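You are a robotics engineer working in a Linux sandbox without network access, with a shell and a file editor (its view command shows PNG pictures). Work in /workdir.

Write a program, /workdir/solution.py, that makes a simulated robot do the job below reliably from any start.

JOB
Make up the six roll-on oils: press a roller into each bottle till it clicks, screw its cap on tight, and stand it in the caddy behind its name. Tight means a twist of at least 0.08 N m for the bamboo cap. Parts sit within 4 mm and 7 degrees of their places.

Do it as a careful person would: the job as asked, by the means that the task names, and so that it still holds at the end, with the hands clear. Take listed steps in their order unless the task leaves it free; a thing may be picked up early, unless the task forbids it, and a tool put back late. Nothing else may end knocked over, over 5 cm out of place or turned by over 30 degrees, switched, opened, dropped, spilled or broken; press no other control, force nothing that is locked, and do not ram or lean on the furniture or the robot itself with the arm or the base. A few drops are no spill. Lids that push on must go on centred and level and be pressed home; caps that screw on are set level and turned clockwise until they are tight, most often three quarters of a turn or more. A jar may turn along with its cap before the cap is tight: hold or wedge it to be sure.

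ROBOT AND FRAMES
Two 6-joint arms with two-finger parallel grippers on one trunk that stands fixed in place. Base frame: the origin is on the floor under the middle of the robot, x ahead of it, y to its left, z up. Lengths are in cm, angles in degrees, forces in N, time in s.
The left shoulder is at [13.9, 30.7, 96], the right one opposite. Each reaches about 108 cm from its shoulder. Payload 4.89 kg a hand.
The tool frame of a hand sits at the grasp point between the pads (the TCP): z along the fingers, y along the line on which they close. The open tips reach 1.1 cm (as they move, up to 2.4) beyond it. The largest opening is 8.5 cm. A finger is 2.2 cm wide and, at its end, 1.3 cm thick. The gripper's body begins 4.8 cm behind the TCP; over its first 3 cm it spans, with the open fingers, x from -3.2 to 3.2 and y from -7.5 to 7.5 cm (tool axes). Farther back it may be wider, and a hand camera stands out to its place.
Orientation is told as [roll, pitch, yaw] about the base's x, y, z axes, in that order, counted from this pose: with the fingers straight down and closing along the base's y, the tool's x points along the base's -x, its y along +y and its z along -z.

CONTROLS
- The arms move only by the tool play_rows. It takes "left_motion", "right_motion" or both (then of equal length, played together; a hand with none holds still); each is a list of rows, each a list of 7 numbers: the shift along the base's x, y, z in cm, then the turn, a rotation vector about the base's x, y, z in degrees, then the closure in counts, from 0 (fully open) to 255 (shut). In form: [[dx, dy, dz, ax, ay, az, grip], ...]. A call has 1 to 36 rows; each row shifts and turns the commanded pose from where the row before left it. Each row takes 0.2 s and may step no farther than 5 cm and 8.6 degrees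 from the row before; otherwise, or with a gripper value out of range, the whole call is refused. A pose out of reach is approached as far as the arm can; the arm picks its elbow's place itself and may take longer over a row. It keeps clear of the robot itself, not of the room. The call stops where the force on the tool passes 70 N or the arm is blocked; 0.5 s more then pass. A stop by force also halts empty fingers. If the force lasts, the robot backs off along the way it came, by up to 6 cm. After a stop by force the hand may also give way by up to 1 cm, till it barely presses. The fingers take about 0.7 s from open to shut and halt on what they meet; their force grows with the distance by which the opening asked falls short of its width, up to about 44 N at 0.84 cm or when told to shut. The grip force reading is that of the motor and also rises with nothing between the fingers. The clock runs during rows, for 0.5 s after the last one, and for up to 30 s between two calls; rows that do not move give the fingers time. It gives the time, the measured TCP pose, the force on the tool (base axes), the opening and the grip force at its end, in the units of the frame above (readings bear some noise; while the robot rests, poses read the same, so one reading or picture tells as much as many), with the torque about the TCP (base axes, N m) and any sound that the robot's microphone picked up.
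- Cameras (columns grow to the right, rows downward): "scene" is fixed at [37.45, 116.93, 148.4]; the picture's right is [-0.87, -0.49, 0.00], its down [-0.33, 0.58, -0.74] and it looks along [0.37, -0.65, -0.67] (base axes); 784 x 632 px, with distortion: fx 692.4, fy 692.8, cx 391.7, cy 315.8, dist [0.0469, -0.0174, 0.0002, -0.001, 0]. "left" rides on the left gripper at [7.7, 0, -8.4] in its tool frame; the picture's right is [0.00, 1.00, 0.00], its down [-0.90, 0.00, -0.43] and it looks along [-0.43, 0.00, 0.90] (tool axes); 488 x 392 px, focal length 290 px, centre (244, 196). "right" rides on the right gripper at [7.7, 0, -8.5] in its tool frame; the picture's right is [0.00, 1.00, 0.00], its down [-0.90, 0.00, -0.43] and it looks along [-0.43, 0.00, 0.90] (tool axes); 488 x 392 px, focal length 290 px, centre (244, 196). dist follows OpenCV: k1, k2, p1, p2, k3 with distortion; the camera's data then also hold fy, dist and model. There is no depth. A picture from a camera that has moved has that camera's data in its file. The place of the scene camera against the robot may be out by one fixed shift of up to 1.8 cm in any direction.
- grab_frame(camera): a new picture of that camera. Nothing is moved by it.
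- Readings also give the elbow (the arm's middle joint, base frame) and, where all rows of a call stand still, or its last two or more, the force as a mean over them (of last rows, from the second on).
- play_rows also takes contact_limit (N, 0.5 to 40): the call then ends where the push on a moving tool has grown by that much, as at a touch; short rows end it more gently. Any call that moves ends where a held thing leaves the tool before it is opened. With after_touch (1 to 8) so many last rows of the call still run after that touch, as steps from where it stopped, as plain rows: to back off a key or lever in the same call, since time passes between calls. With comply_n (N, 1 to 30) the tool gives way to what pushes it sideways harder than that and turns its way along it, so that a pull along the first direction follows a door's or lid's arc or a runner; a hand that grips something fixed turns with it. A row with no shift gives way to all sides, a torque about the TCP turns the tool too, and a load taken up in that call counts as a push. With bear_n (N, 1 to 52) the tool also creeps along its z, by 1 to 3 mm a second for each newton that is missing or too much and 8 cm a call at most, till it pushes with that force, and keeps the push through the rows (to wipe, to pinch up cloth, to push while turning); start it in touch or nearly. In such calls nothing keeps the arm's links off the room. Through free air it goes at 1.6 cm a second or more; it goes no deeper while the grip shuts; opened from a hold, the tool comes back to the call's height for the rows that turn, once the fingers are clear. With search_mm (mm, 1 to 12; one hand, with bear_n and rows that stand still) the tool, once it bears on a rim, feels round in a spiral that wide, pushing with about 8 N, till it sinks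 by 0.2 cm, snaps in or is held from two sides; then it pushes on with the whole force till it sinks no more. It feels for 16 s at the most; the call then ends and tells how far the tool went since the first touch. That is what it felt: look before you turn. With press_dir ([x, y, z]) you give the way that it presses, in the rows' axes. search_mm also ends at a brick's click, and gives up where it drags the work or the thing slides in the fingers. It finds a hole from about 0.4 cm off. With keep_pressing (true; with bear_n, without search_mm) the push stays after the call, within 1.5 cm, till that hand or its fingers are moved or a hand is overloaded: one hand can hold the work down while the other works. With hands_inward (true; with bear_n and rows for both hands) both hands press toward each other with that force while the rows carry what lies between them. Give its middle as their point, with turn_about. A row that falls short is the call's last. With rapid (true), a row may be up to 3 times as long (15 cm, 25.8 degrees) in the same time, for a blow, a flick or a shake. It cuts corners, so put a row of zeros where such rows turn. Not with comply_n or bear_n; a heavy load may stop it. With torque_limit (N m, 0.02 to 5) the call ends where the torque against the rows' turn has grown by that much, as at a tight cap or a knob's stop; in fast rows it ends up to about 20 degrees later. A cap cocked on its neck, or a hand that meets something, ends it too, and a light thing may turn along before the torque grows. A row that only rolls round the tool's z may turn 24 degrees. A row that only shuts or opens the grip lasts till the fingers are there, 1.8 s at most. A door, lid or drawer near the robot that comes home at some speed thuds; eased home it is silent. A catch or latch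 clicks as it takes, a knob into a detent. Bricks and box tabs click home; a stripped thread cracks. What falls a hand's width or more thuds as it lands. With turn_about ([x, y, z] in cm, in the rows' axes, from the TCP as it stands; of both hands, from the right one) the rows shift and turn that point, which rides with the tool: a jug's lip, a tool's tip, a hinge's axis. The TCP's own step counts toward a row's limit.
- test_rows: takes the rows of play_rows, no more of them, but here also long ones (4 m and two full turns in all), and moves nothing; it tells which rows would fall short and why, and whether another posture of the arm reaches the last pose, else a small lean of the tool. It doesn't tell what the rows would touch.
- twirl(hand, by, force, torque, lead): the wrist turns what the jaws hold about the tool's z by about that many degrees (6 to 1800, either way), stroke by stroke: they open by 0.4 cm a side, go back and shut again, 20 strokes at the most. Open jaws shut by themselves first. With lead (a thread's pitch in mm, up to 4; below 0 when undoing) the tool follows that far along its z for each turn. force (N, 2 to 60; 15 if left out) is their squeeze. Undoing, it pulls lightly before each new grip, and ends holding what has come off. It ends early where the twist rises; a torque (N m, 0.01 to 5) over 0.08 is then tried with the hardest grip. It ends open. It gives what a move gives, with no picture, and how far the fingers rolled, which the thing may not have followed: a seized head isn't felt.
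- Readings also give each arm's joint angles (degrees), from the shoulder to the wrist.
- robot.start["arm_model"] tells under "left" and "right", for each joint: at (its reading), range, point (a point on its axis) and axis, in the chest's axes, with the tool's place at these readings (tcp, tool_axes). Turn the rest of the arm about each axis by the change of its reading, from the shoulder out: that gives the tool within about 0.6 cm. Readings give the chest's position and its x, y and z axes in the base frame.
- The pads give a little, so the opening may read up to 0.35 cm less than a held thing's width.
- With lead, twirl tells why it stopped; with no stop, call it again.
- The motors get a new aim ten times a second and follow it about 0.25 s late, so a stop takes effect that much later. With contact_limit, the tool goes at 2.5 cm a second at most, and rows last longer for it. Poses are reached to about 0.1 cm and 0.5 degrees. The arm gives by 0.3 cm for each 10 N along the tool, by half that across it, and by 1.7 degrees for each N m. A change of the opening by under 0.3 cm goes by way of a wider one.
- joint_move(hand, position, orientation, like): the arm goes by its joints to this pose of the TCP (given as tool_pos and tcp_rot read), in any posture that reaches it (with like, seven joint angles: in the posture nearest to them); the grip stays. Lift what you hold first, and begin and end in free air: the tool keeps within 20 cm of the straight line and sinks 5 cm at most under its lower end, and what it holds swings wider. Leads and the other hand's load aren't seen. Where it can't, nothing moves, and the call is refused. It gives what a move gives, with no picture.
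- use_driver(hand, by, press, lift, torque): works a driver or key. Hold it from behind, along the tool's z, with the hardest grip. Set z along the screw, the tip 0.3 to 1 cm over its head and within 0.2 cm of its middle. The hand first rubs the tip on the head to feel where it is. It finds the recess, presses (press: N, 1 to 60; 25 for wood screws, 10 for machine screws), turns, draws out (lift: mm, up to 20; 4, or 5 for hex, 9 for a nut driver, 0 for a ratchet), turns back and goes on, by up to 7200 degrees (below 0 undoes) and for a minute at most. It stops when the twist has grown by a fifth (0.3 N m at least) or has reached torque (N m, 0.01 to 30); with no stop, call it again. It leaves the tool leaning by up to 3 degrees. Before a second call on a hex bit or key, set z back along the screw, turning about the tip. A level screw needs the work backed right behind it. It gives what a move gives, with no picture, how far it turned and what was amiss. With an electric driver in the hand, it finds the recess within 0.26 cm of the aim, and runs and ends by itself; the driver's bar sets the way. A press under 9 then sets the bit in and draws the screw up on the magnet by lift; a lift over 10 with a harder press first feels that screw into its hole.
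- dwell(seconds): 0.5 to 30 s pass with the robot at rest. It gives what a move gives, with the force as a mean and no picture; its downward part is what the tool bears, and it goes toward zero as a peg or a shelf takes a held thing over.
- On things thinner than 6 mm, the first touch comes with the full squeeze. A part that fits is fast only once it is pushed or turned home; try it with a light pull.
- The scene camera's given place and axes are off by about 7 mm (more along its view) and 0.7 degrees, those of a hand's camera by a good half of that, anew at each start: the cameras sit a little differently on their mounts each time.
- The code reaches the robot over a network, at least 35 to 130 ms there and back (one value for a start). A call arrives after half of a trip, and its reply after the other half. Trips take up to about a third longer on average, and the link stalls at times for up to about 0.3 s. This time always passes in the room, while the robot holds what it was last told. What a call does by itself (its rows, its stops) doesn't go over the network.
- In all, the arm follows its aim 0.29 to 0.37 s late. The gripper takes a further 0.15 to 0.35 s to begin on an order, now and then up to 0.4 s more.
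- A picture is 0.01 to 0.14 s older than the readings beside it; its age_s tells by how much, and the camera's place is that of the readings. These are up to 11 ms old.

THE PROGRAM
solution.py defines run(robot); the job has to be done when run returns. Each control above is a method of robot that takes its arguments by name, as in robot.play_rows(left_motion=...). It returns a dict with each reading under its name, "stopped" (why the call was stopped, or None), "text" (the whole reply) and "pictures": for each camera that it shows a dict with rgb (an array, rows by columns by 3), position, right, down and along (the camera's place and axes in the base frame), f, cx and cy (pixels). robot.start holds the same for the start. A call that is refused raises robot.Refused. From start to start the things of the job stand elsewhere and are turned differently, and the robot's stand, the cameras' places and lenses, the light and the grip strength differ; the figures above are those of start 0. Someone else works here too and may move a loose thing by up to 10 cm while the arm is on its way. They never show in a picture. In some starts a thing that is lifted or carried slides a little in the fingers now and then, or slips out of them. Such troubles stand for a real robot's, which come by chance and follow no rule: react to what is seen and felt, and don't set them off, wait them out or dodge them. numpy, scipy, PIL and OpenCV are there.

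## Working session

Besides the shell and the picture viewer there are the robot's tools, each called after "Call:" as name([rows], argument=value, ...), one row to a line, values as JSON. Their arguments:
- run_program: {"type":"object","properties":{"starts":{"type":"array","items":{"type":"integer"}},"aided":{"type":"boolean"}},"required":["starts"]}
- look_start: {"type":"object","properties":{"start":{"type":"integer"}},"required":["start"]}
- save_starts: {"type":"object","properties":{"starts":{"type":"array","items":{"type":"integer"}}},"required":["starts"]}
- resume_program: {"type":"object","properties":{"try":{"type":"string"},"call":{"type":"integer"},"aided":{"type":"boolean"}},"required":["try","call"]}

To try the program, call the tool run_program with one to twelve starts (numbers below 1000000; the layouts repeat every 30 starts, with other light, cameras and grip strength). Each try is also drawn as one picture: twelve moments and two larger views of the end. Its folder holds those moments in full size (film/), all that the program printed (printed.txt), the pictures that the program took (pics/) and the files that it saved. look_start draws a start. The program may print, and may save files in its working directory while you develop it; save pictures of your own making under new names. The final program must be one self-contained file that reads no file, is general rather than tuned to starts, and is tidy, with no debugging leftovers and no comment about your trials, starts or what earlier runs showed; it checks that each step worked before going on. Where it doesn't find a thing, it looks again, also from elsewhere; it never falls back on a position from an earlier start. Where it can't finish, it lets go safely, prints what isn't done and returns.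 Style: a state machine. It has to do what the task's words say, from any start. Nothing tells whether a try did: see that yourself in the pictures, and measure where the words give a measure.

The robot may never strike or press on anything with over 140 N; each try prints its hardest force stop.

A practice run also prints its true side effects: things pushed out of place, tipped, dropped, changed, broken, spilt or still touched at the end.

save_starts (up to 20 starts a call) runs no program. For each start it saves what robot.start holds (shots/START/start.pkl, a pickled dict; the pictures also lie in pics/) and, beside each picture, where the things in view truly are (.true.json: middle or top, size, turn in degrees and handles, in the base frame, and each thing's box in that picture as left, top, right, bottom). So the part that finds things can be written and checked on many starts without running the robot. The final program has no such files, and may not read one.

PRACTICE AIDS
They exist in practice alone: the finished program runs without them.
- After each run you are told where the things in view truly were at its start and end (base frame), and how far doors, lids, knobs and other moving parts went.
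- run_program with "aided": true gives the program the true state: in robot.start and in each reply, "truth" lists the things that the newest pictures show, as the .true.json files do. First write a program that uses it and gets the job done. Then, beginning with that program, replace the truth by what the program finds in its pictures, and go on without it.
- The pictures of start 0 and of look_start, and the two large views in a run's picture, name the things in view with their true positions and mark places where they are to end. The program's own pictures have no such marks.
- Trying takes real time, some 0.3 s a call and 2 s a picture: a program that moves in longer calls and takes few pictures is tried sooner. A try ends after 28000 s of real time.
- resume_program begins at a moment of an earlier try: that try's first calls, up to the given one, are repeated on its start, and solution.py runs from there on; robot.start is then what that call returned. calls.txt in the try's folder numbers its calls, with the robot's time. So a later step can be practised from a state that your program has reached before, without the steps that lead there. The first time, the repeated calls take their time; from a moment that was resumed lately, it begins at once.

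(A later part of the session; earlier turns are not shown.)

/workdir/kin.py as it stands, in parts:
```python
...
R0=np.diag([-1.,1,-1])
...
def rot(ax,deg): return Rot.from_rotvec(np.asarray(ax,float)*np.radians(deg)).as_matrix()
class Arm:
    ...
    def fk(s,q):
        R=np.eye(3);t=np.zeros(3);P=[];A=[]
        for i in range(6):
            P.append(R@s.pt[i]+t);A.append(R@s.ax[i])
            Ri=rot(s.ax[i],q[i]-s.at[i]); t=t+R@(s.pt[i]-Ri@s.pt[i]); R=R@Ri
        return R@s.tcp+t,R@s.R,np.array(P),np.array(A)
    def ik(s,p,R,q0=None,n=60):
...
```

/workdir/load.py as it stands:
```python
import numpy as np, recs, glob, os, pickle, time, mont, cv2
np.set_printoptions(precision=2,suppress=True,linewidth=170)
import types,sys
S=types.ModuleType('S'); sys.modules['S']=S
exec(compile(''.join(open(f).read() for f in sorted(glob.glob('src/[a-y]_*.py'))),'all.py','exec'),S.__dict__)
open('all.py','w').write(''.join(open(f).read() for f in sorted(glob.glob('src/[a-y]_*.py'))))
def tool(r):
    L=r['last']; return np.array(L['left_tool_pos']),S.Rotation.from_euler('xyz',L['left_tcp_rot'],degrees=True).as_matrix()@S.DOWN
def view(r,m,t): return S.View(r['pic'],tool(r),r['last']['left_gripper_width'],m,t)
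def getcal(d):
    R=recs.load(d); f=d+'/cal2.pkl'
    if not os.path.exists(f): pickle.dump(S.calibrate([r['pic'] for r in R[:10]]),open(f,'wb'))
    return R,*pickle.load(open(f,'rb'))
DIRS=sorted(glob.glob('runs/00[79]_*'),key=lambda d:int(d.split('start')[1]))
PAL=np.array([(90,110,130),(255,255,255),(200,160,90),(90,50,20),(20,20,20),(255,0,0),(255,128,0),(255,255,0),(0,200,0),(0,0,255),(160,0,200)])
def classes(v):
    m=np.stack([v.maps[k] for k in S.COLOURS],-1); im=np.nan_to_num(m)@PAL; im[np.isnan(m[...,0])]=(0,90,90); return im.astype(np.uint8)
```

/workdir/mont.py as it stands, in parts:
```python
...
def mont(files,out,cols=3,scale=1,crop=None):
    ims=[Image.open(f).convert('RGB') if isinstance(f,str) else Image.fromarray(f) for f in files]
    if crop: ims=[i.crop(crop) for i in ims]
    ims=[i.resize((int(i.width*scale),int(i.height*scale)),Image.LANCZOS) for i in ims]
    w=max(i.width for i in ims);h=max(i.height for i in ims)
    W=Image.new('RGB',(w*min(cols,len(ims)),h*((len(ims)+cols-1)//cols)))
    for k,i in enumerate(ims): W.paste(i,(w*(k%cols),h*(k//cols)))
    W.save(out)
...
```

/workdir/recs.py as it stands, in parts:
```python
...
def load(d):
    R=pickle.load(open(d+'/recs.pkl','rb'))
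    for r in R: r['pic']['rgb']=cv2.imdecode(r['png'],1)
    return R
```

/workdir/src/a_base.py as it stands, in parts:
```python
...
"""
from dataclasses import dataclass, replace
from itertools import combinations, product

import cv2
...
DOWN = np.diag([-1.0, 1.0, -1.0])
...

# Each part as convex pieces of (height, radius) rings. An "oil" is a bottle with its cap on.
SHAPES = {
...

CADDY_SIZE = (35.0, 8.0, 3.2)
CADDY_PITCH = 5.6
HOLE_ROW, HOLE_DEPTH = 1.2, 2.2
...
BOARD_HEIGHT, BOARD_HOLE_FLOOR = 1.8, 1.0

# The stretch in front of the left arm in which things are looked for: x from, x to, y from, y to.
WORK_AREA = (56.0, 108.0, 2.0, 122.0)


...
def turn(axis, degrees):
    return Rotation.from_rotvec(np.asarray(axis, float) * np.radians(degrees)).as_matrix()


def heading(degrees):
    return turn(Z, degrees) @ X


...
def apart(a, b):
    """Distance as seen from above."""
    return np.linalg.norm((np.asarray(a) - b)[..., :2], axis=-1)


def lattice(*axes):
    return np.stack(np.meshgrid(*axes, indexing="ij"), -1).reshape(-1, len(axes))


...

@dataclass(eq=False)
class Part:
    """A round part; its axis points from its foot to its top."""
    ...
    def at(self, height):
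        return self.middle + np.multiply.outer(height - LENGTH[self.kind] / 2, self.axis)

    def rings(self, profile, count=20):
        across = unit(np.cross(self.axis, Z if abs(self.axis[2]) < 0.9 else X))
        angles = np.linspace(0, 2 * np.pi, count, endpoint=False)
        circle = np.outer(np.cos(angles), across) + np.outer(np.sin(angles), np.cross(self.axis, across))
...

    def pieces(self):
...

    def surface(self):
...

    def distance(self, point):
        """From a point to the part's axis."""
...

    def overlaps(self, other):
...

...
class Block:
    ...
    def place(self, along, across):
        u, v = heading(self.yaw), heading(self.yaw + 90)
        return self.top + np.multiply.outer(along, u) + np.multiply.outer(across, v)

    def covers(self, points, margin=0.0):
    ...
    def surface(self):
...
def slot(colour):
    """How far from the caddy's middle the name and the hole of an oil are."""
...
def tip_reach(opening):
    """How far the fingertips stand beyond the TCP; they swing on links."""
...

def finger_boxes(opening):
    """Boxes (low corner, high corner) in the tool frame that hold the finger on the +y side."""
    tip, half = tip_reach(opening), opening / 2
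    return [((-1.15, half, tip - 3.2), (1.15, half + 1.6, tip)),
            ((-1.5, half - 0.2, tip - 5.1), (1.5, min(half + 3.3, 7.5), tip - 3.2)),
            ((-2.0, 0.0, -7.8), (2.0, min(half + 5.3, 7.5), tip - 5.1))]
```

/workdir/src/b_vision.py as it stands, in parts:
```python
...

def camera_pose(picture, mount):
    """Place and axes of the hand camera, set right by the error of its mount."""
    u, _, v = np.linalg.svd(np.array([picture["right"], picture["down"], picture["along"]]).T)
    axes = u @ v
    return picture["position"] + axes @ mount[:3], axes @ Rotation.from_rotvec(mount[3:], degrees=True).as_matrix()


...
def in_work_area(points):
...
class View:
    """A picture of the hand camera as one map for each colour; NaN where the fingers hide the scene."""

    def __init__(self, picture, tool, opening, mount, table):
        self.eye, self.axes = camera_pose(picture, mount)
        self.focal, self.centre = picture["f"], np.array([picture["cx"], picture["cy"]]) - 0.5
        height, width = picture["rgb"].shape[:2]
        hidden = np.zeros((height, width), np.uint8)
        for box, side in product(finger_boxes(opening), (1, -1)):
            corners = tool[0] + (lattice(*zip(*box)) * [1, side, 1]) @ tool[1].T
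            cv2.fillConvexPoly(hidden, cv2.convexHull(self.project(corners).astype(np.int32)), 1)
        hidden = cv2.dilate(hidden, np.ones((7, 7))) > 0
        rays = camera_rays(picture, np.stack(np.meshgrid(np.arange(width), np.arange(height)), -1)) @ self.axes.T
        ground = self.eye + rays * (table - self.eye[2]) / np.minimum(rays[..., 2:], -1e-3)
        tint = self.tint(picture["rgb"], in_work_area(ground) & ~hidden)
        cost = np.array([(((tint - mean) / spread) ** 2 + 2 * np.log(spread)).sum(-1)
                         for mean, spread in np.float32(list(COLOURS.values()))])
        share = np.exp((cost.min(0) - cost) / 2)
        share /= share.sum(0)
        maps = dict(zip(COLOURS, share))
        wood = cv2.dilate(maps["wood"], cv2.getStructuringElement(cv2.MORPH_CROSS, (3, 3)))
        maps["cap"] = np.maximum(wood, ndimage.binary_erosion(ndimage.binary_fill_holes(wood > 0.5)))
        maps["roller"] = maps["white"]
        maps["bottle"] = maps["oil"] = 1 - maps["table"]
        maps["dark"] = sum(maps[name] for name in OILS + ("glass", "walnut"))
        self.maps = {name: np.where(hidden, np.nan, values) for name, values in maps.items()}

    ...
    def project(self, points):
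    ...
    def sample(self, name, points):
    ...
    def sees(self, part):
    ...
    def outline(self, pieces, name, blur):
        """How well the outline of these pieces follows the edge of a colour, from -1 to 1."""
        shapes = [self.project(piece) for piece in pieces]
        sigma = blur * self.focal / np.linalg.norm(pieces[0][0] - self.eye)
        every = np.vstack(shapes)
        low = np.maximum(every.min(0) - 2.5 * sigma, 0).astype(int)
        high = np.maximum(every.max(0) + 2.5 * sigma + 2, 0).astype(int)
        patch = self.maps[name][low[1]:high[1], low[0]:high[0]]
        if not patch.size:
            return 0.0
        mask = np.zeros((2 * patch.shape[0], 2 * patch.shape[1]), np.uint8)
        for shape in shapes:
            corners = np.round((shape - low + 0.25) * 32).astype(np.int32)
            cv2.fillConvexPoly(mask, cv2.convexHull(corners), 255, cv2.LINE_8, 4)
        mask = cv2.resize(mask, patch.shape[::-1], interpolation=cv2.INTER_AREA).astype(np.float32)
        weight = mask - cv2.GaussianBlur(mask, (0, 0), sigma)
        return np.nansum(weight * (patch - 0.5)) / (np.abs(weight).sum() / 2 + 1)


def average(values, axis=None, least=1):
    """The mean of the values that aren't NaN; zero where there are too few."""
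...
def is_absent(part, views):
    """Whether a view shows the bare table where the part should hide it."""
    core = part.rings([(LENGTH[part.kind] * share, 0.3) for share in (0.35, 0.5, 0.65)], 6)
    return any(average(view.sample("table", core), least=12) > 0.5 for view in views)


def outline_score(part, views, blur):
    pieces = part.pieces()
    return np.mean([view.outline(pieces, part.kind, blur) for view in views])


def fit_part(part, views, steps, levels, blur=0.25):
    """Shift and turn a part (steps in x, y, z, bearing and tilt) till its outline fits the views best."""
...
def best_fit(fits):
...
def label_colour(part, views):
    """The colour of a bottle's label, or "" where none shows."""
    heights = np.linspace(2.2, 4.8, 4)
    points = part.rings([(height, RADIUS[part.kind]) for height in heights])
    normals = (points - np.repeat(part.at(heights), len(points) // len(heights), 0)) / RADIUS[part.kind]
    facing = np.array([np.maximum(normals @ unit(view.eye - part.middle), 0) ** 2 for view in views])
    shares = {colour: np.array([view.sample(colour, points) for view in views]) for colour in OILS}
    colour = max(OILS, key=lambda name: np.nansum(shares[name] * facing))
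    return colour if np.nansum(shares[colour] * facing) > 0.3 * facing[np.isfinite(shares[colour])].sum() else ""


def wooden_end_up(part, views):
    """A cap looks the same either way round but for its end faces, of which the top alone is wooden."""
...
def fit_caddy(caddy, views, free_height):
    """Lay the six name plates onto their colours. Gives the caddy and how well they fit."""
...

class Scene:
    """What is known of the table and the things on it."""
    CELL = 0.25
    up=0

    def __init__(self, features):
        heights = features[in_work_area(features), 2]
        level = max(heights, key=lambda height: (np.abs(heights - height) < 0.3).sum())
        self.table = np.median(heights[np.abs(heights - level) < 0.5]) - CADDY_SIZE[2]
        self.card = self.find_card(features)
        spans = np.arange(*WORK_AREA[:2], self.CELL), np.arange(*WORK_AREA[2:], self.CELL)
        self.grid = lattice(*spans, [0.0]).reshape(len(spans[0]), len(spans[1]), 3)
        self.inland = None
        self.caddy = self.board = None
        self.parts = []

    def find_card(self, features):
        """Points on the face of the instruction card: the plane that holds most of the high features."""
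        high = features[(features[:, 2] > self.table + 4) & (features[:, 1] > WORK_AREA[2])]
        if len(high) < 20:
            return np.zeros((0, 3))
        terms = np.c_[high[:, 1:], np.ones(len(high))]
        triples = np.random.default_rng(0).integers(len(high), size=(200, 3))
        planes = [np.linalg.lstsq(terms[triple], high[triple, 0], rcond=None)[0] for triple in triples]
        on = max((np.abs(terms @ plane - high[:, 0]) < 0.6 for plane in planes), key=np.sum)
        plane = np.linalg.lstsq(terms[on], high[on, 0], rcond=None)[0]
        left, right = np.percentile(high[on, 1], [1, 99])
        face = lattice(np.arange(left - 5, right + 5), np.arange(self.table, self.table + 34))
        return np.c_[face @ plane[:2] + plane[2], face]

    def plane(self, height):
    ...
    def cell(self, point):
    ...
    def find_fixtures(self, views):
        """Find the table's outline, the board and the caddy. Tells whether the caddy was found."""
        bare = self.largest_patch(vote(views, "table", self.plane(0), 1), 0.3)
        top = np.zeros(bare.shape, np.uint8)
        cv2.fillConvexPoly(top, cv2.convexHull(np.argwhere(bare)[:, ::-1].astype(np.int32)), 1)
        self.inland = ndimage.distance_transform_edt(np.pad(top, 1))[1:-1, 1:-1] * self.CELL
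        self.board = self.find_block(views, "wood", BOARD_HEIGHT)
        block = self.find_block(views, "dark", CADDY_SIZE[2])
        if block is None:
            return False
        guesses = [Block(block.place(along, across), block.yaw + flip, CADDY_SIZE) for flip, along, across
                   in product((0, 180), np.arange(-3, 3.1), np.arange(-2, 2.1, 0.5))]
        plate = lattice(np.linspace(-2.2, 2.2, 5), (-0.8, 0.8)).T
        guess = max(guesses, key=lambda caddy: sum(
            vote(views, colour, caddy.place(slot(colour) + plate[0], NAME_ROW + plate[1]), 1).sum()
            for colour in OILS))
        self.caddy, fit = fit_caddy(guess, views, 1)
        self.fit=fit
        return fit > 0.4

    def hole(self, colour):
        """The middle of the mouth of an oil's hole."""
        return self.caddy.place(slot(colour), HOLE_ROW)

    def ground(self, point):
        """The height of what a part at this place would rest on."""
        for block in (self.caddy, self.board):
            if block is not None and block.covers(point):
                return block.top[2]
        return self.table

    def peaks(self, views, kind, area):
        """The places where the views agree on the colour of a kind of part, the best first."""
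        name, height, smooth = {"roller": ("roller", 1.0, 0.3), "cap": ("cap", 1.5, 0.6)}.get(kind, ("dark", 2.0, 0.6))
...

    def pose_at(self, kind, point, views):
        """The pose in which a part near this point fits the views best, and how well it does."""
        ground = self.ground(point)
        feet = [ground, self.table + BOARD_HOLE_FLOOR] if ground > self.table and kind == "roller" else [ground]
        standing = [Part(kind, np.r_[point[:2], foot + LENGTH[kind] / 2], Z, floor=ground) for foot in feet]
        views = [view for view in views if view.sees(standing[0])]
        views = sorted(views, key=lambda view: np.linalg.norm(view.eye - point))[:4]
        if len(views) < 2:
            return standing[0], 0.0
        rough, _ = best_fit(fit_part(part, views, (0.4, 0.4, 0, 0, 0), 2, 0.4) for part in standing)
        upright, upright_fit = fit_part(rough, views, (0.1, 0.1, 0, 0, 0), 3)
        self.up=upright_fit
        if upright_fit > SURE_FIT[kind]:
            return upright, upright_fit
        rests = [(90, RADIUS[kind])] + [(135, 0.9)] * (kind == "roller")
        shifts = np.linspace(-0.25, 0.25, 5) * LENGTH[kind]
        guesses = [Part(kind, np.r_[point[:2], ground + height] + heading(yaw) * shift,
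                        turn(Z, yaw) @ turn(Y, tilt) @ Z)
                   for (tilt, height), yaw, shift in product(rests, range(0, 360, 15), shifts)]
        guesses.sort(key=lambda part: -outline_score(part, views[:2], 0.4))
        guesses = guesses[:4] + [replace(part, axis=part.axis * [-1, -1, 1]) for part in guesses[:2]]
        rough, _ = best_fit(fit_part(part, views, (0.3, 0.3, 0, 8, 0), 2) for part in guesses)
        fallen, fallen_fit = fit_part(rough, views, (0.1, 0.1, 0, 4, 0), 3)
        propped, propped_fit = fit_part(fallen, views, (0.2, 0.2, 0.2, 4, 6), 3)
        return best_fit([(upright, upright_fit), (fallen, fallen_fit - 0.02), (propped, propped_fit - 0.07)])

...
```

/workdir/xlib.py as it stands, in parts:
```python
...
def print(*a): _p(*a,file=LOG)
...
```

```bash
cd /workdir && cat > /tmp/k.py <<'E'
import sys; sys.path.insert(0,'/workdir')
from kin import *
np.set_printoptions(precision=2,suppress=True,linewidth=150)
X,Y,Z=np.eye(3)
for s in (0,5,11,17):
    d=pickle.load(open(f'shots/{s}/start.pkl','rb')); L=Arm(d['arm_model']['left'],np.array([0,0,96.]))
    print(d['chest position'],L.pt[0],L.rng.tolist())
def post(p,R):
    z=R[:,2]; B=np.array([6,42,96.]); w=p-24.2*z; v=w-B; span=np.hypot(*v[:2])
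    pan=np.degrees(np.arctan2(v[1],v[0])+np.arcsin(13.3/span)); side=rot(Z,pan+90)@X
    link=np.cross(z,side); link/=np.linalg.norm(link); k=w-10*link
    return pan,np.linalg.norm(k+13.3*side-B),np.degrees(np.arctan2(-R[:,0]@np.cross(link,z),-R[:,0]@link)),w,k
rs=np.random.RandomState(0)
for i in range(14):
    p=np.array([rs.uniform(62,100),rs.uniform(10,100),rs.uniform(77,95)]); yaw=rs.uniform(-140,140); lean=rs.uniform(-40,40)
    R=rot(Z,yaw)@rot(Y,-lean)@R0; q0=L.at.copy(); q0[5]=-yaw
    q=L.ik(p,R,q0,150); P=post(p,R)
    print(p,round(yaw),round(lean),'|',np.array(P[:3]),q, None if q is None else (L.fk(q)[2][3:5]-[P[4],P[3]]).ravel())
E
python /tmp/k.py; cat runs/006_start0/log.txt | cut -c1-250 | tail -50
```

```text
[-0.01, 0.01, 96.0] [ 6. 42. 96.] [[-170.0, 170.0], [-95.0, 112.0], [2.0, 164.0], [-66.0, 273.0], [-170.0, 170.0], [-175.0, 175.0]]
[0.01, 0.02, 96.0] [ 6. 42. 96.] [[-170.0, 170.0], [-95.0, 112.0], [2.0, 164.0], [-66.0, 273.0], [-170.0, 170.0], [-175.0, 175.0]]
[0.01, -0.0, 95.99] [ 6. 42. 96.] [[-170.0, 170.0], [-95.0, 112.0], [2.0, 164.0], [-66.0, 273.0], [-170.0, 170.0], [-175.0, 175.0]]
[-0.01, 0.01, 96.0] [ 6. 42. 96.] [[-170.0, 170.0], [-95.0, 112.0], [2.0, 164.0], [-66.0, 273.0], [-170.0, 170.0], [-175.0, 175.0]]
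[82.85 74.37 87.85] 13 -6 | [ 31.44  76.83 -18.77] [-31.51  58.19  39.87  92.27  91.98 -18.83] [-6.62 10.82 -0.   -8.48 -5.2   1.01]
[86.54 49.38 93.05] 130 -9 | [ 17.31  70.59 112.78] None None
[92.09 57.6  87.22] 119 -34 | [28.21 73.85 91.16] None None
[65.31 11.82 91.99] 78 30 | [-25.53  62.15 105.34] [ 25.44  34.3   81.06 107.9  118.73 105.25] [ 5.46 11.45 -0.01 -8.95  4.26  1.3 ]
[99.19 81.92 85.31] 79 -31 | [35.54 99.85 38.77] None None
[86.32 22.9  94.  ] 6 -7 | [-3.76 77.84  9.81] [ 3.69 55.67 35.48 84.41 88.84  9.74] [ 0.83 12.66 -0.   -9.91  0.64  1.17]
[72.05 79.68 85.21] 19 -38 | [ 36.38  83.18 -13.63] None None
[85.47 65.09 88.1 ] 124 15 | [ 21.31  75.54 103.35] None None
[75.66 49.33 89.56] -123 13 | [  19.77   65.47 -143.66] None None
[87.48 28.93 79.32] -52 -11 | [ -2.27  75.46 -48.89] [  2.2   62.04  45.2  100.1   98.27 -48.95] [ 0.5  12.68 -0.   -9.91  0.38  1.24]
[83.67 49.47 94.79] -111 -23 | [   9.22   65.97 -122.83] None None
[68.13 68.78 81.56] -9 -20 | [ 30.04  65.04 -37.66] [-30.13  44.74  74.6  103.29 102.86 -37.73] [-6.36 10.98 -0.01 -8.31 -4.82  2.76]
[68.04 19.93 88.81] -101 -24 | [-16.62  58.72 -84.17] None None
[76.01 83.89 78.75] 95 -32 | [47.15 78.2  42.66] [-47.22  68.6   33.77  79.19  66.83  42.61] [-9.31  8.63  0.   -6.24 -6.75  3.93]
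   TRUE ('blue r', [64.0, 20.9, 77.7], -91.0, 0, [74.0, 81.4])
   torque [-2.    1.5  57.17] [  0.83   0.   -55.  ]
turn t 253.8 left [64.02, 20.94, 84.15] [0.0, -0.1, -5.8] F [-0.2, -0.2, 1.0] T [-0.01, 0.01, 0.59] w 2.57 43.7 []
   TRUE ('bamboo', [64.0, 20.9, 81.9], -105.0, 0, [80.3, 83.4])
   TRUE ('blue r', [64.0, 20.9, 77.7], -93.0, 0, [74.0, 81.4])
   torque [-1.    0.33 54.83] [  0.67  -2.83 -54.67]
turn t 262.0 left [64.11, 20.96, 84.14] [-0.1, -0.1, -9.9] F [0.3, -0.5, 0.2] T [-0.06, -0.04, 0.52] w 2.58 44.3 []
   TRUE ('bamboo', [64.0, 21.0, 81.9], -105.0, 0, [80.3, 83.4])
   TRUE ('blue r', [64.0, 21.0, 77.7], -93.0, 0, [74.0, 81.4])
   torque [-5.5   0.67 48.17] [ -3.17  -1.17 -43.83]
turn t 270.3 left [64.07, 20.94, 84.14] [-0.1, 0.0, -13.9] F [-0.7, -0.7, -0.7] T [-0.01, 0.01, 0.42] w 2.58 43.7 []
   TRUE ('bamboo', [64.0, 20.9, 81.9], -105.0, 0, [80.3, 83.4])
   TRUE ('blue r', [64.0, 20.9, 77.7], -93.0, 0, [74.0, 81.4])
   torque [ 1.17 -0.33 40.33] [ -0.5    1.17 -37.17]
turn t 278.7 left [64.08, 20.94, 84.14] [-0.2, -0.1, -18.1] F [-0.8, 0.0, -0.1] T [0.0, 0.05, 0.34] w 2.58 43.5 []
   TRUE ('bamboo', [64.0, 21.0, 81.9], -105.0, 0, [80.3, 83.4])
   TRUE ('blue r', [64.0, 20.9, 77.7], -93.0, 0, [74.0, 81.4])
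   torque [ 1.33 -0.5  30.5 ] [ -2.83  -1.17 -31.5 ]
jaw t 287.0 left [64.07, 20.94, 84.14] [-0.1, -0.1, -18.7] F [0.1, -0.1, -0.7] T [0.01, -0.03, -0.01] w 3.99 0.1 []
back t 288.4 left [64.07, 20.94, 84.14] [-0.1, -0.1, -0.9] F [0.1, 0.0, -0.3] T [-0.02, -0.05, -0.01] w 3.99 0.1 []
jaw t 289.8 left [64.07, 20.95, 84.15] [-0.1, -0.1, -0.9] F [-0.6, 0.6, 0.8] T [0.03, -0.02, -0.02] w 2.53 43.8 []
jaw t 291.4 right [63.01, 20.37, 77.38] [-0.1, 82.0, -149.9] F [0.6, -1.2, -0.5] T [-0.02, 0.04, -0.02] w 4.6 0.1 []
up t 293.0 left [63.99, 20.8, 96.08] [-0.1, 0.0, -0.9] F [0.1, 0.1, -0.4] T [0.0, 0.0, -0.04] w 2.53 43.3 []
 t 297.4 left [94.55, 41.55, 93.05] [0.0, 0.0, 0.0] F [-0.6, 0.0, -0.4] T [-0.01, -0.03, -0.01] w 2.53 43.7 []
 t 299.4 left [94.81, 41.51, 88.59] [0.0, 0.0, 0.0] F [0.1, 0.0, -0.5] T [0.01, 0.05, -0.01] w 2.53 44.2 []
   TRUE ('blue r', [94.7, 41.5, 82.1], -91.0, 0, [78.4, 85.8])
d t 301.2 left [94.82, 41.48, 87.35] [0.0, 0.0, 0.0] F [0.0, -0.1, 1.1] T [-0.01, 0.0, -0.01] w 2.53 43.8 ["stopped in row 5 (left hand): the force on the tool changed by as much as was asked; the commanded pose now lies on the row's line"]
   TRUE ('blue r', [94.7, 41.5, 80.9], -91.0, 0, [77.2, 84.6])
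bear t 318.6 left [94.37, 41.5, 87.18] [-0.4, -0.4, 0.6] F [-0.7, -3.5, 7.8] T [-0.35, -0.04, -0.06] w 2.53 44.0 ['the left tool went since the first touch: [-0.44, 0.03, -0.17]']
   TRUE ('blue r', [94.6, 41.4, 80.8], -92.0, 4, [77.0, 84.6])
u t 320.2 left [94.38, 41.74, 87.23] [0.0, -0.1, 0.6] F [-0.2, -1.0, 0.6] T [-0.05, 0.01, 0.01] w 2.53 44.0 []
side t 322.0 left [94.62, 41.75, 87.27] [0.0, 0.0, 0.6] F [-0.8, -0.3, 0.9] T [-0.02, 0.06, 0.02] w 2.53 43.8 []
   TRUE ('blue r', [94.8, 41.7, 80.9], -92.0, 3, [77.1, 84.7])
   TRUE ('walnut', [91.2, 49.1, 75.6], -76.0, 0, [74.0, 77.2])
side t 323.4 left [94.36, 41.76, 87.24] [0.0, -0.2, 0.6] F [0.7, -0.7, -0.3] T [-0.02, 0.01, -0.01] w 2.53 44.0 []
side t 325.2 left [94.05, 41.77, 87.26] [-0.2, -0.3, 0.6] F [1.1, -1.5, 1.0] T [-0.12, -0.1, -0.01] w 2.53 43.8 []
   TRUE ('blue r', [94.3, 41.7, 80.9], -92.0, 3, [77.1, 84.7])
   TRUE ('walnut', [91.2, 49.1, 75.6], -76.0, 0, [74.0, 77.2])
side t 326.6 left [94.29, 41.73, 87.25] [0.0, -0.1, 0.6] F [-0.2, -1.5, 1.6] T [-0.03, 0.06, -0.01] w 2.53 44.2 []
side t 328.4 left [94.29, 41.89, 87.27] [-0.5, -0.1, 0.6] F [-0.9, -3.4, 0.8] T [-0.32, 0.07, -0.01] w 2.53 44.0 []
   TRUE ('blue r', [94.5, 41.8, 80.9], -92.0, 3, [77.1, 84.7])
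   TRUE ('walnut', [91.2, 49.1, 75.6], -76.0, 0, [74.0, 77.2])
side t 329.9 left [94.3, 41.81, 87.27] [0.3, -0.1, 0.6] F [-0.5, 1.1, 2.1] T [0.15, 0.02, 0.0] w 2.53 43.3 []
side t 331.7 left [94.36, 41.45, 87.18] [0.0, -0.1, 0.6] F [-1.0, 0.8, 0.1] T [-0.02, 0.0, 0.0] w 2.53 43.9 []
   TRUE ('blue r', [94.5, 41.4, 80.8], -92.0, 3, [77.1, 84.6])
   TRUE ('walnut', [91.2, 49.1, 75.6], -76.0, 0, [74.0, 77.2])
side t 333.2 left [94.35, 41.72, 87.25] [0.0, -0.1, 0.6] F [-1.1, -0.1, 1.3] T [0.0, 0.01, 0.01] w 2.53 43.1 []
jaw t 334.7 left [94.34, 41.71, 87.15] [0.0, -0.1, 0.6] F [0.6, -0.1, -0.6] T [0.0, 0.0, -0.03] w 4.04 0.1 []
up t 336.2 left [94.3, 41.76, 96.17] [0.0, -0.2, 0.6] F [-0.6, -0.2, -0.4] T [0.0, -0.01, 0.01] w 4.04 0.1 []
   TRUE ('blue r', [93.0, 40.2, 79.6], -85.0, 35, [75.6, 83.7])
```

```bash
cd /workdir && cp -r src src_ctx2 && python - <<'E'
import re
a=open('src/a_base.py').read()
a=a.replace('''from dataclasses import dataclass, replace
''','''from dataclasses import dataclass, replace
from enum import Enum, IntEnum, auto
''')
old=a[a.index('# Each part as convex pieces'):a.index('CADDY_SIZE =')]
a=a.replace(old,'''# The outline of each part as convex pieces of (height, radius) rings. An "oil" is a bottle with a cap on.
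SHAPES = {
    "roller": ([(0.05, 0.55), (0.8, 0.55)], [(0.8, 0.75), (1.7, 0.75), (2.0, 0.32)]),
    "cap": ([(0, 1.3), (3.1, 1.3)],),
    "bottle": ([(0, 1.3), (5.55, 1.3), (6.35, 0.75)], [(6.35, 0.75), (7.25, 0.75)]),
    "oil": ([(0, 1.3), (6.3, 1.3)], [(6.3, 1.3), (9.4, 1.3)]),
}
LENGTH = {"roller": 2.25, "cap": 3.1, "bottle": 7.4, "oil": 9.4}
RADIUS = {"roller": 0.75, "cap": 1.3, "bottle": 1.3, "oil": 1.3}

# Heights above a bottle's foot: of a roller that has clicked in, and of a cap that sits loose on the neck.
ROLLER_SEAT, CAP_SEAT = 6.6, 6.9

''')
a=a.replace('''@dataclass(eq=False)
class Part:''','''def box_points(box, spacing=np.inf):
    """Points through a box that is given by its low and high corners; without a spacing, its corners."""
    return lattice(*[np.linspace(low, high, int((high - low) / spacing) + 2) for low, high in zip(*box)])


@dataclass(eq=False)
class Pose:
    """The place and axes of a tool."""
    position: np.ndarray
    axes: np.ndarray

    @property
    def angles(self):
        return Rotation.from_matrix(self.axes @ DOWN).as_euler("xyz", degrees=True)

    def shifted(self, shift):
        return Pose(self.position + shift, self.axes)

    def to_base(self, points):
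        return self.position + points @ self.axes.T

    def to_tool(self, points):
        return (points - self.position) @ self.axes


@dataclass(eq=False)
class Part:''')
a=a.replace('''@dataclass
class Block:''','''def standing(kind, foot, colour=""):
    return Part(kind, foot + Z * LENGTH[kind] / 2, Z, colour, foot[2])


@dataclass
class Block:''')
a=a.replace('''        return self.top + np.multiply.outer(along, u) + np.multiply.outer(across, v)
''','''        return self.top + np.multiply.outer(along, u) + np.multiply.outer(across, v)
''')
old=a[a.index('def finger_boxes'):]
a=a.replace(old,'''def finger_boxes(opening):
    """Boxes (low corner, high corner) in the tool frame that hold the fingers; the two pads come first."""
    tip, half = tip_reach(opening), opening / 2
    finger = [((-1.15, half, tip - 3.2), (1.15, half + 1.6, tip)),
              ((-1.5, half - 0.2, tip - 5.1), (1.5, min(half + 3.3, 7.5), tip - 3.2)),
              ((-2.0, 0.0, -7.8), (2.0, min(half + 5.3, 7.5), tip - 5.1))]
    return [np.sort(np.array(box) * [1, side, 1], 0) for box in finger for side in (1, -1)]


def hand_boxes(opening):
    """The fingers, the palm, the barrel behind it, the camera and the plug across from that."""
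    return np.array(finger_boxes(opening) + [
        ((-3.3, -4.5, -7.8), (3.3, 4.5, -4.8)), ((-4.4, -4.4, -24.0), (4.4, 4.4, -7.8)),
        ((3.0, -2.6, -13.0), (11.0, 2.6, -6.8)), ((-7.5, -2.5, -14.0), (-4.0, 2.5, -9.0))])


''')
open('src/a_base.py','w').write(a)

b=open('src/b_vision.py').read()
b=b.replace('''

def camera_pose(''','''
# How well an outline must fit to be believed, and how well an upright one must for no other pose to be tried.
FAIR_FIT = 0.38
SURE_FIT = {"roller": 0.76, "cap": 0.68, "bottle": 0.52, "oil": 0.55}


def camera_pose(''',1)
b=b.replace('''    """A picture of the hand camera as one map for each colour; NaN where the fingers hide the scene."""

    def __init__(self, picture, tool, opening, mount, table):''','''    """A picture of the hand camera as one map for each colour; NaN where the given shapes hide the scene."""

    def __init__(self, picture, shapes, mount, table):''')
b=b.replace('''        for box, side in product(finger_boxes(opening), (1, -1)):
            corners = tool[0] + (lattice(*zip(*box)) * [1, side, 1]) @ tool[1].T
            cv2.fillConvexPoly(hidden, cv2.convexHull(self.project(corners).astype(np.int32)), 1)
''','''        for shape in shapes:
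            cv2.fillConvexPoly(hidden, cv2.convexHull(self.project(shape).astype(np.int32)), 1)
''')
b=b.replace('''    pieces = part.pieces()
    return np.mean([view.outline(pieces, part.kind, blur) for view in views])
''','''    pieces = part.pieces()
    outlines = [(pieces, part.kind)] + [(pieces[1:], "cap")] * (part.kind == "oil")
    return np.mean([view.outline(*outline, blur) for view in views for outline in outlines])
''')
b=b.replace("> 0.3 * facing[np.isfinite","> 0.15 * facing[np.isfinite")
b=b.replace("    CELL = 0.25\n    up=0\n","    CELL = 0.25\n")
old=b[b.index('class Scene:'):b.index('    def find_card')]
b=b.replace(old,'''class Scene:
    """What is known of the table and the things on it."""
    CELL = 0.25

    def __init__(self):
        spans = np.arange(*WORK_AREA[:2], self.CELL), np.arange(*WORK_AREA[2:], self.CELL)
        self.grid = lattice(*spans, [0.0]).reshape(len(spans[0]), len(spans[1]), 3)
        self.table = USUAL_TABLE_HEIGHT
        self.inland = np.zeros(self.grid.shape[:2])  # how far each cell is from the table's edge
        self.card = np.zeros((0, 3))
        self.caddy = self.board = None
        self.parts = []  # the loose ones
        self.stowed = []  # the colours of the oils in the caddy

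    def find_table(self, features):
        """The level that holds most features is the caddy's top, with its lettering."""
        heights = features[in_work_area(features), 2]
        level = max(heights, key=lambda height: (np.abs(heights - height) < 0.3).sum())
        self.table = np.median(heights[np.abs(heights - level) < 0.5]) - CADDY_SIZE[2]

''')
b=b.replace('''        """Points on the face of the instruction card: the plane that holds most of the high features."""''','''        """The face of the instruction card is the plane that holds most of the high features."""''')
b=b.replace("            return np.zeros((0, 3))\n        terms","            return\n        terms")
b=b.replace("        return np.c_[face @ plane[:2] + plane[2], face]","        self.card = np.c_[face @ plane[:2] + plane[2], face]")
b=b.replace('''        self.caddy, fit = fit_caddy(guess, views, 1)
        self.fit=fit
        return fit > 0.4

    def hole(self, colour):
        """The middle of the mouth of an oil's hole."""
        return self.caddy.place(slot(colour), HOLE_ROW)
''','''        caddy, fit = fit_caddy(guess, views, 1)
        if fit > FAIR_FIT:
            self.caddy, self.table = caddy, caddy.top[2] - CADDY_SIZE[2]
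        return fit > FAIR_FIT

    def in_hole(self, colour):
        """An oil as it is to stand in the caddy."""
        oil = standing("oil", self.caddy.place(slot(colour), HOLE_ROW) - Z * HOLE_DEPTH, colour)
        return replace(oil, floor=self.caddy.top[2])

    def things(self):
        return self.parts + [self.in_hole(colour) for colour in self.stowed]

    def obstacles(self, parts):
        """Points on the fixtures and on these parts."""
        return np.vstack([self.card] + [thing.surface() for thing in (self.caddy, self.board, *parts) if thing])
''')
old=b[b.index('    def pose_at('):]
b=b.replace(old,'''    def fit_standing(self, kind, point, views):
        ground = self.ground(point)
        feet = [ground, self.table + BOARD_HOLE_FLOOR] if ground > self.table and kind == "roller" else [ground]
        guesses = [replace(standing(kind, np.r_[point[:2], foot]), floor=ground) for foot in feet]
        rough, _ = best_fit(fit_part(part, views, (0.4, 0.4, 0, 0, 0), 2, 0.4) for part in guesses)
        return fit_part(rough, views, (0.1, 0.1, 0, 0, 0), 3)

    def fit_fallen(self, kind, point, views):
        """A part may lie on its side or lean on something; a roller may also rest on its ball and its rim."""
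        ground = self.ground(point)
        rests = [(90, RADIUS[kind])] + [(135, 0.9)] * (kind == "roller")
        shifts = np.linspace(-0.25, 0.25, 5) * LENGTH[kind]
        guesses = [Part(kind, np.r_[point[:2], ground + height] + heading(yaw) * shift,
                        turn(Z, yaw) @ turn(Y, tilt) @ Z, floor=ground)
                   for (tilt, height), yaw, shift in product(rests, range(0, 360, 15), shifts)]
        guesses.sort(key=lambda part: -outline_score(part, views[:2], 0.4))
        guesses = guesses[:4] + [replace(part, axis=part.axis * [-1, -1, 1]) for part in guesses[:2]]
        rough, _ = best_fit(fit_part(part, views, (0.3, 0.3, 0, 8, 0), 2) for part in guesses)
        lying, lying_fit = fit_part(rough, views, (0.1, 0.1, 0, 4, 0), 3)
        leaning, leaning_fit = fit_part(lying, views, (0.2, 0.2, 0.2, 4, 6), 3)
        return best_fit([(lying, lying_fit - 0.02), (leaning, leaning_fit - 0.12)])

    def identify(self, kinds, point, views):
        """The part of one of these kinds that the views show near a point, if they show one."""
        views = [view for view in views if view.sees(standing(kinds[0], np.r_[point[:2], self.ground(point)]))]
        views = sorted(views, key=lambda view: np.linalg.norm(view.eye - point))[:4]
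        if len(views) < 2:
            return None
        part, fit = best_fit(self.fit_standing(kind, point, views) for kind in kinds)
        if part.kind == "roller" and fit < FAIR_FIT:
            return None
        if fit < SURE_FIT[part.kind]:
            part, fit = best_fit([(part, fit)] + [self.fit_fallen(kind, point, views) for kind in kinds])
        if fit < FAIR_FIT or is_absent(part, views):
            return None
        if part.kind == "cap":
            return wooden_end_up(part, views)
        if part.kind == "roller":
            return part
        part.colour = label_colour(part, views)
        return part if part.colour else None

    def detect(self, views, area, any_capped):
        """Add the loose parts that the views show in an area to the known ones."""
        for kinds in (("bottle", "oil") if any_capped else ("bottle",), ("cap",), ("roller",)):
            for point in self.peaks(views, kinds[0], area & (self.inland > 1.2)):
                things = self.things()
                if any(thing.distance(point) < RADIUS[thing.kind] + 0.4 for thing in things):
                    continue
                part = self.identify(kinds, point, views)
                if part and not any(thing.overlaps(part) or thing.colour == part.colour != "" for thing in things):
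                    self.parts.append(part)


''')
open('src/b_vision.py','w').write(b)
a=open('src/a_base.py').read()
a=a.replace('''# The stretch in front of the left arm in which things are looked for: x from, x to, y from, y to.
WORK_AREA = (56.0, 108.0, 2.0, 122.0)
''','''# Where the camera is aimed to look for things: x from, x to, y from, y to, and the height to begin with.
WORK_AREA = (56.0, 108.0, 2.0, 122.0)
USUAL_TABLE_HEIGHT = 75.0
''')
open('src/a_base.py','w').write(a)
l=open('load.py').read()
l=l.replace("def view(r,m,t): return S.View(r['pic'],tool(r),r['last']['left_gripper_width'],m,t)","def view(r,m,t): return S.View(r['pic'],[S.Pose(*tool(r)).to_base(S.box_points(b)) for b in S.finger_boxes(r['last']['left_gripper_width'])],m,t)")
open('load.py','w').write(l)
E
cat > t5.py <<'E'
from load import *
def draw(r,v,parts):
    im=r['pic']['rgb'].copy()
    for p in parts:
        for pc in p.pieces(): cv2.polylines(im,[cv2.convexHull((v.project(pc)*16).astype(np.int32))],True,(0,255,0),1,cv2.LINE_AA,4)
        cv2.circle(im,tuple(v.project(p.at(S.LENGTH[p.kind])).astype(int).tolist()),2,(255,0,255),-1)
    return im
def kind(t): return ([k for k in ('roller','cap','bottle') if k in t['name']]+[''])[0]
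if __name__=='__main__':
  for d in DIRS[int(sys.argv[1])::2]:
    R,m,F=getcal(d); sc=S.Scene(); sc.find_table(F); sc.find_card(F); V=[view(r,m,sc.table) for r in R[:10]]; sc.find_fixtures(V)
    T={}
    for r in R[:10]:
        for t in r['truth']: T[(t['name'],*t['centre'])]=t
    t0=time.time()
    sc.detect(V,True,False); P=sc.parts
    print(d,[sum(p.kind==k for p in P) for k in ('bottle','cap','roller')],round(time.time()-t0,1),round(sc.table,2))
    for t in T.values():
        if not kind(t): continue
        c=np.array(t['centre']); p=min(P,key=lambda p:S.apart(p.middle,c))
        if np.linalg.norm(p.middle-c)>.3 or p.kind!=kind(t) or not p.upright or p.colour not in t['name']: print('   BAD',t['name'],c,p)
    for p in P:
        if not p.upright: print('   odd',p)
    pickle.dump(sc,open(d+'/scene.pkl','wb'))
E
(OMP_NUM_THREADS=1 python t5.py 0 > o0.txt 2>&1 &) ; OMP_NUM_THREADS=1 python t5.py 1 > o1.txt 2>&1; sleep 8; cat o0.txt o1.txt
```

```text
runs/007_start1 [6, 6, 6] 2.7 74.04
runs/007_start3 [6, 6, 6] 3.7 73.97
runs/007_start5 [6, 6, 5] 5.4 74.11
   BAD roller insert [74.2 95.5 75.1] Part(kind='roller', middle=array([82.68, 92.6 , 75.23]), axis=array([0., 0., 1.]), colour='', floor=np.float64(74.10781921816977))
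runs/009_start7 [6, 6, 6] 3.8 73.92
runs/009_start9 [6, 6, 6] 2.2 74.09
runs/009_start11 [6, 6, 5] 4.0 74.04
   BAD roller insert [64.6 96.  75.1] Part(kind='roller', middle=array([81.05, 92.4 , 75.16]), axis=array([0., 0., 1.]), colour='', floor=np.float64(74.03987244511471))
runs/009_start13 [6, 6, 6] 9.6 74.03
   BAD roller insert [66.8 94.6 75.1] Part(kind='roller', middle=array([64.55, 82.75, 75.15]), axis=array([0., 0., 1.]), colour='', floor=np.float64(74.02961851856942))
runs/009_start15 [6, 6, 6] 9.2 73.98
   BAD roller insert [90.  83.2 75.1] Part(kind='roller', middle=array([90.2 , 83.18, 74.88]), axis=array([ 0.69,  0.16, -0.71]), colour='', floor=np.float64(73.97775095722689))
   odd Part(kind='roller', middle=array([90.2 , 83.18, 74.88]), axis=array([ 0.69,  0.16, -0.71]), colour='', floor=np.float64(73.97775095722689))
runs/007_start2 [6, 6, 6] 2.4 74.06
runs/007_start4 [5, 6, 6] 6.7 73.87
   BAD green roll-on bottle [66.9 48.7 77.7] Part(kind='roller', middle=array([70.65, 53.25, 75.  ]), axis=array([0., 0., 1.]), colour='', floor=np.float64(73.87272136858243))
runs/007_start6 [5, 6, 5] 9.2 73.99
   BAD blue roll-on bottle [68.7 46.8 77.7] Part(kind='roller', middle=array([73.95, 50.47, 75.11]), axis=array([0., 0., 1.]), colour='', floor=np.float64(73.98577251681125))
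runs/009_start8 [6, 6, 6] 6.4 73.93
runs/009_start10 [6, 6, 7] 3.4 74.16
runs/009_start12 [6, 6, 6] 7.5 74.01
runs/009_start14 [6, 6, 6] 8.9 74.04
runs/009_start16 [6, 5, 5] 4.1 74.1
   BAD roller insert [71.2 97.4 75.1] Part(kind='roller', middle=array([84.13, 80.23, 75.22]), axis=array([0., 0., 1.]), colour='', floor=np.float64(74.09607239017794))
   BAD bamboo cap [81.9  9.1 75.6] Part(kind='cap', middle=array([84.  , 16.1 , 75.65]), axis=array([0., 0., 1.]), colour='', floor=np.float64(74.09607239017794))
```

```bash
cd /workdir && cat > /tmp/d.py <<'E'
import sys; sys.path.insert(0,'/workdir')
from t5 import *
out=[]
for d,k,c in (('runs/007_start4','bottle',(66.9,48.7,77.7)),('runs/007_start6','bottle',(68.7,46.8,77.7)),('runs/009_start15','roller',(90,83.2,75.1)),('runs/009_start10','roller',None),('runs/009_start13','roller',(66.8,94.6,75.1))):
    R,m,F=getcal(d); sc=pickle.load(open(d+'/scene.pkl','rb')); V=[view(r,m,sc.table) for r in R[:10]]
    if c is None:
        T=[np.array(t['centre']) for r in R[:10] for t in r['truth']]
        c=max(sc.parts,key=lambda p:min(S.apart(p.middle,t) for t in T)).middle; print('phantom',c)
    c=np.array(c); p=S.Part(k,c,S.Z)
    pk=sc.peaks(V,k,sc.inland>1.2); q=min(pk,key=lambda q:S.apart(q,c))
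    vs=sorted([v for v in V if v.sees(p)],key=lambda v:np.linalg.norm(v.eye-c))[:4]
    print(d,'peak',q,len(vs),sc.fit_standing(k,q,vs),sc.fit_fallen(k,q,vs),S.label_colour(p,vs),S.is_absent(p,vs),[round(S.outline_score(p,[v],.25),2) for v in vs],sep='\n  ')
    for v in (vs*4)[:4]:
        r=R[V.index(v)]; u,w_=v.project(c).astype(int); w=45 if k=='bottle' else 22
        for im in (r['pic']['rgb'],classes(v)):
            out.append(cv2.resize(np.pad(im,((80,80),(80,80),(0,0)))[w_+80-w:w_+80+w,u+80-w:u+80+w],(150,150),interpolation=cv2.INTER_CUBIC))
mont.mont(out,'v/a.png',8)
E
python /tmp/d.py
```

```text
runs/007_start4
  peak
  [67.25 48.75 75.87]
  4
  (Part(kind='bottle', middle=array([66.9 , 48.67, 77.57]), axis=array([0., 0., 1.]), colour='', floor=np.float64(73.87272136858243)), np.float32(0.7598801))
  (Part(kind='bottle', middle=array([66.2 , 49.31, 75.17]), axis=array([ 0.77, -0.64,  0.  ]), colour='', floor=np.float64(73.87272136858243)), np.float32(0.13752483))
  green
  True
  [np.float32(0.68), np.float32(0.71), np.float32(0.7), np.float32(0.75)]
runs/007_start6
  peak
  [69.   47.25 75.99]
  4
  (Part(kind='bottle', middle=array([68.7 , 46.88, 77.69]), axis=array([0., 0., 1.]), colour='', floor=np.float64(73.98577251681125)), np.float32(0.6587198))
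  (Part(kind='bottle', middle=array([67.07, 48.37, 75.29]), axis=array([ 0.73, -0.68,  0.  ]), colour='', floor=np.float64(73.98577251681125)), np.float32(0.1301692))
  blue
  True
  [np.float32(0.59), np.float32(0.64), np.float32(0.65), np.float32(0.7)]
runs/009_start15
  peak
  [90.   83.25 74.98]
  2
  (Part(kind='roller', middle=array([90.05, 83.17, 75.1 ]), axis=array([0., 0., 1.]), colour='', floor=np.float64(73.97775095722689)), np.float32(0.72888803))
  (Part(kind='roller', middle=array([90.2 , 83.18, 74.88]), axis=array([ 0.69,  0.16, -0.71]), colour='', floor=np.float64(73.97775095722689)), np.float32(0.76533365))
  
  False
  [np.float32(0.82), np.float32(0.6)]
phantom [88.65 24.6  75.71]
runs/009_start10
  peak
  [91.5  40.75 77.96]
  3
  (Part(kind='roller', middle=array([91.8 , 40.55, 76.28]), axis=array([0., 0., 1.]), colour='', floor=np.float64(77.35674059855623)), np.float32(0.27444723))
  (Part(kind='roller', middle=array([91.15, 40.13, 78.26]), axis=array([ 0.48,  0.52, -0.71]), colour='', floor=np.float64(77.35674059855623)), np.float32(0.14815336))
  
  False
  [np.float32(-0.0), np.float32(-0.02), np.float32(-0.0)]
runs/009_start13
  peak
  [71.   87.5  75.03]
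  1
  (Part(kind='roller', middle=array([71.22, 87.08, 75.15]), axis=array([0., 0., 1.]), colour='', floor=np.float64(74.02961851856942)), np.float32(0.2858304))
  (Part(kind='roller', middle=array([71.2 , 86.66, 74.78]), axis=array([-0., -1.,  0.]), colour='', floor=np.float64(74.02961851856942)), np.float32(0.2505834))
  
  False
  [np.float32(0.69)]
```

View /workdir/v/a.png

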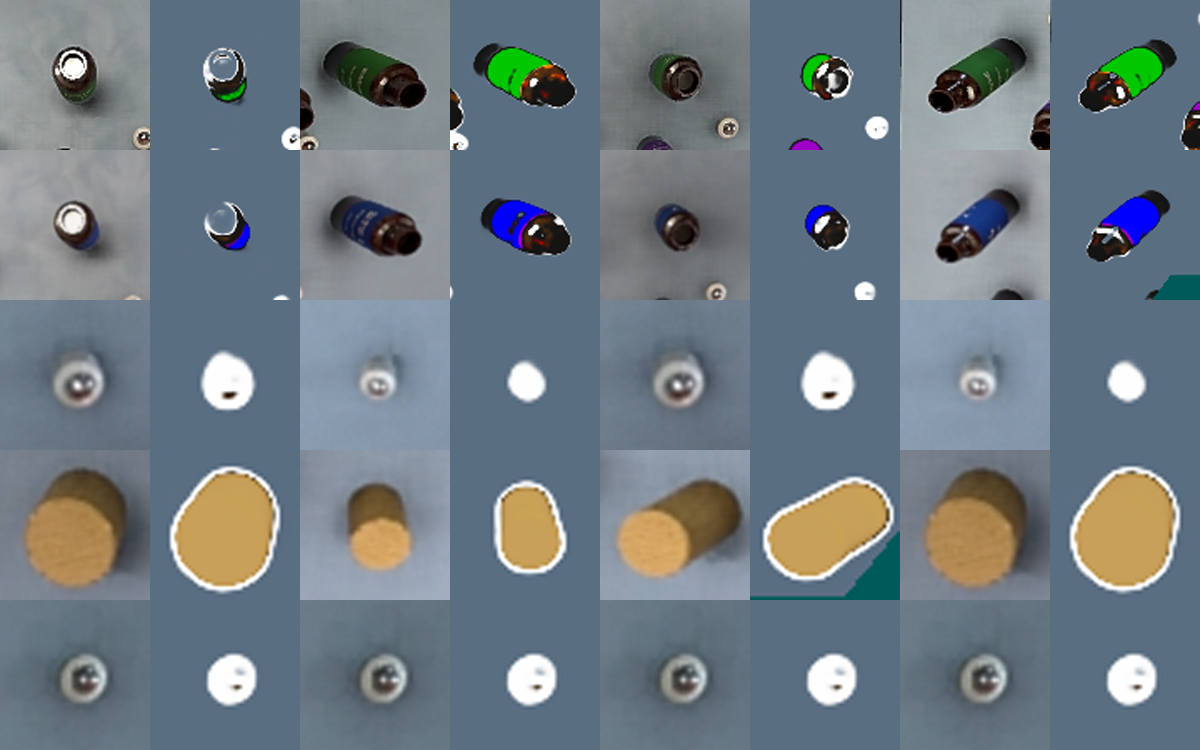

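```bash
cd /workdir && python - <<'E'
b=open('src/b_vision.py').read()
b=b.replace('''    """Whether a view shows the bare table where the part should hide it."""
    core = part.rings([(LENGTH[part.kind] * share, 0.3) for share in (0.35, 0.5, 0.65)], 6)
    return any(average(view.sample("table", core), least=12) > 0.5 for view in views)
''','''    """Whether the views show the bare table where the part should hide it."""
    core = part.rings([(LENGTH[part.kind] * share, 0.3) for share in (0.35, 0.5, 0.65)], 6)
    return average(np.array([view.sample("table", core) for view in views]), least=12) > 0.4
''')
b=b.replace('''        share = np.exp((cost.min(0) - cost) / 2)
''','''        cost[0, picture["rgb"].min(-1) > 245] = np.inf  # glare is never the table
        share = np.exp((cost.min(0) - cost) / 2)
''')
open('src/b_vision.py','w').write(b)
E
cat > /tmp/d.py <<'E'
import sys; sys.path.insert(0,'/workdir')
from t5 import *
d='runs/009_start10'
R,m,F=getcal(d); sc=pickle.load(open(d+'/scene.pkl','rb')); V=[view(r,m,sc.table) for r in R[:10]]
T=[np.array(t['centre']) for r in R[:10] for t in r['truth']]
for p in sc.parts:
    if p.kind=='roller':
        vs=sorted([v for v in V if v.sees(p)],key=lambda v:np.linalg.norm(v.eye-p.middle))[:4]
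        print(p,min(S.apart(p.middle,t) for t in T),[round(float(S.outline_score(p,[v],.25)),2) for v in vs],sc.inland[sc.cell(p.middle)])
print(max(np.percentile(r['pic']['rgb'].min(-1),60) for d in DIRS for r in recs.load(d)[:10]))
mont.mont([draw(R[i],V[i],sc.parts) for i in (1,2,3,5)],'v/a.png',2)
E
python /tmp/d.py
```

```text
Part(kind='roller', middle=array([89.82, 89.4 , 75.28]), axis=array([0., 0., 1.]), colour='', floor=np.float64(74.15674059855623)) 13.727549854216512 [0.85, 0.7, 0.62] 18.25
Part(kind='roller', middle=array([76.52, 92.72, 75.28]), axis=array([0., 0., 1.]), colour='', floor=np.float64(74.15674059855623)) 0.035355339059315316 [0.86, 0.69] 17.25
Part(kind='roller', middle=array([86.18, 47.6 , 75.28]), axis=array([0., 0., 1.]), colour='', floor=np.float64(74.15674059855623)) 0.024999999999991473 [0.76, 0.87, 0.74, 0.68] 21.75
Part(kind='roller', middle=array([67.83, 72.05, 75.28]), axis=array([0., 0., 1.]), colour='', floor=np.float64(74.15674059855623)) 0.05590169943749474 [0.87, 0.76, 0.65] 8.5
Part(kind='roller', middle=array([77.83, 68.7 , 75.28]), axis=array([0., 0., 1.]), colour='', floor=np.float64(74.15674059855623)) 0.025000000000005684 [0.86, 0.75, 0.81, 0.69] 18.5
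Part(kind='roller', middle=array([65.13, 59.45, 75.28]), axis=array([0., 0., 1.]), colour='', floor=np.float64(74.15674059855623)) 0.05590169943750745 [0.65, 0.74, 0.86, 0.79] 6.0
Part(kind='roller', middle=array([91.83, 40.58, 76.28]), axis=array([0., 0., 1.]), colour='', floor=np.float64(77.35674059855623)) 8.999513875760186 [0.4, 0.42, 0.36, 0.38] 16.25
146.0
```

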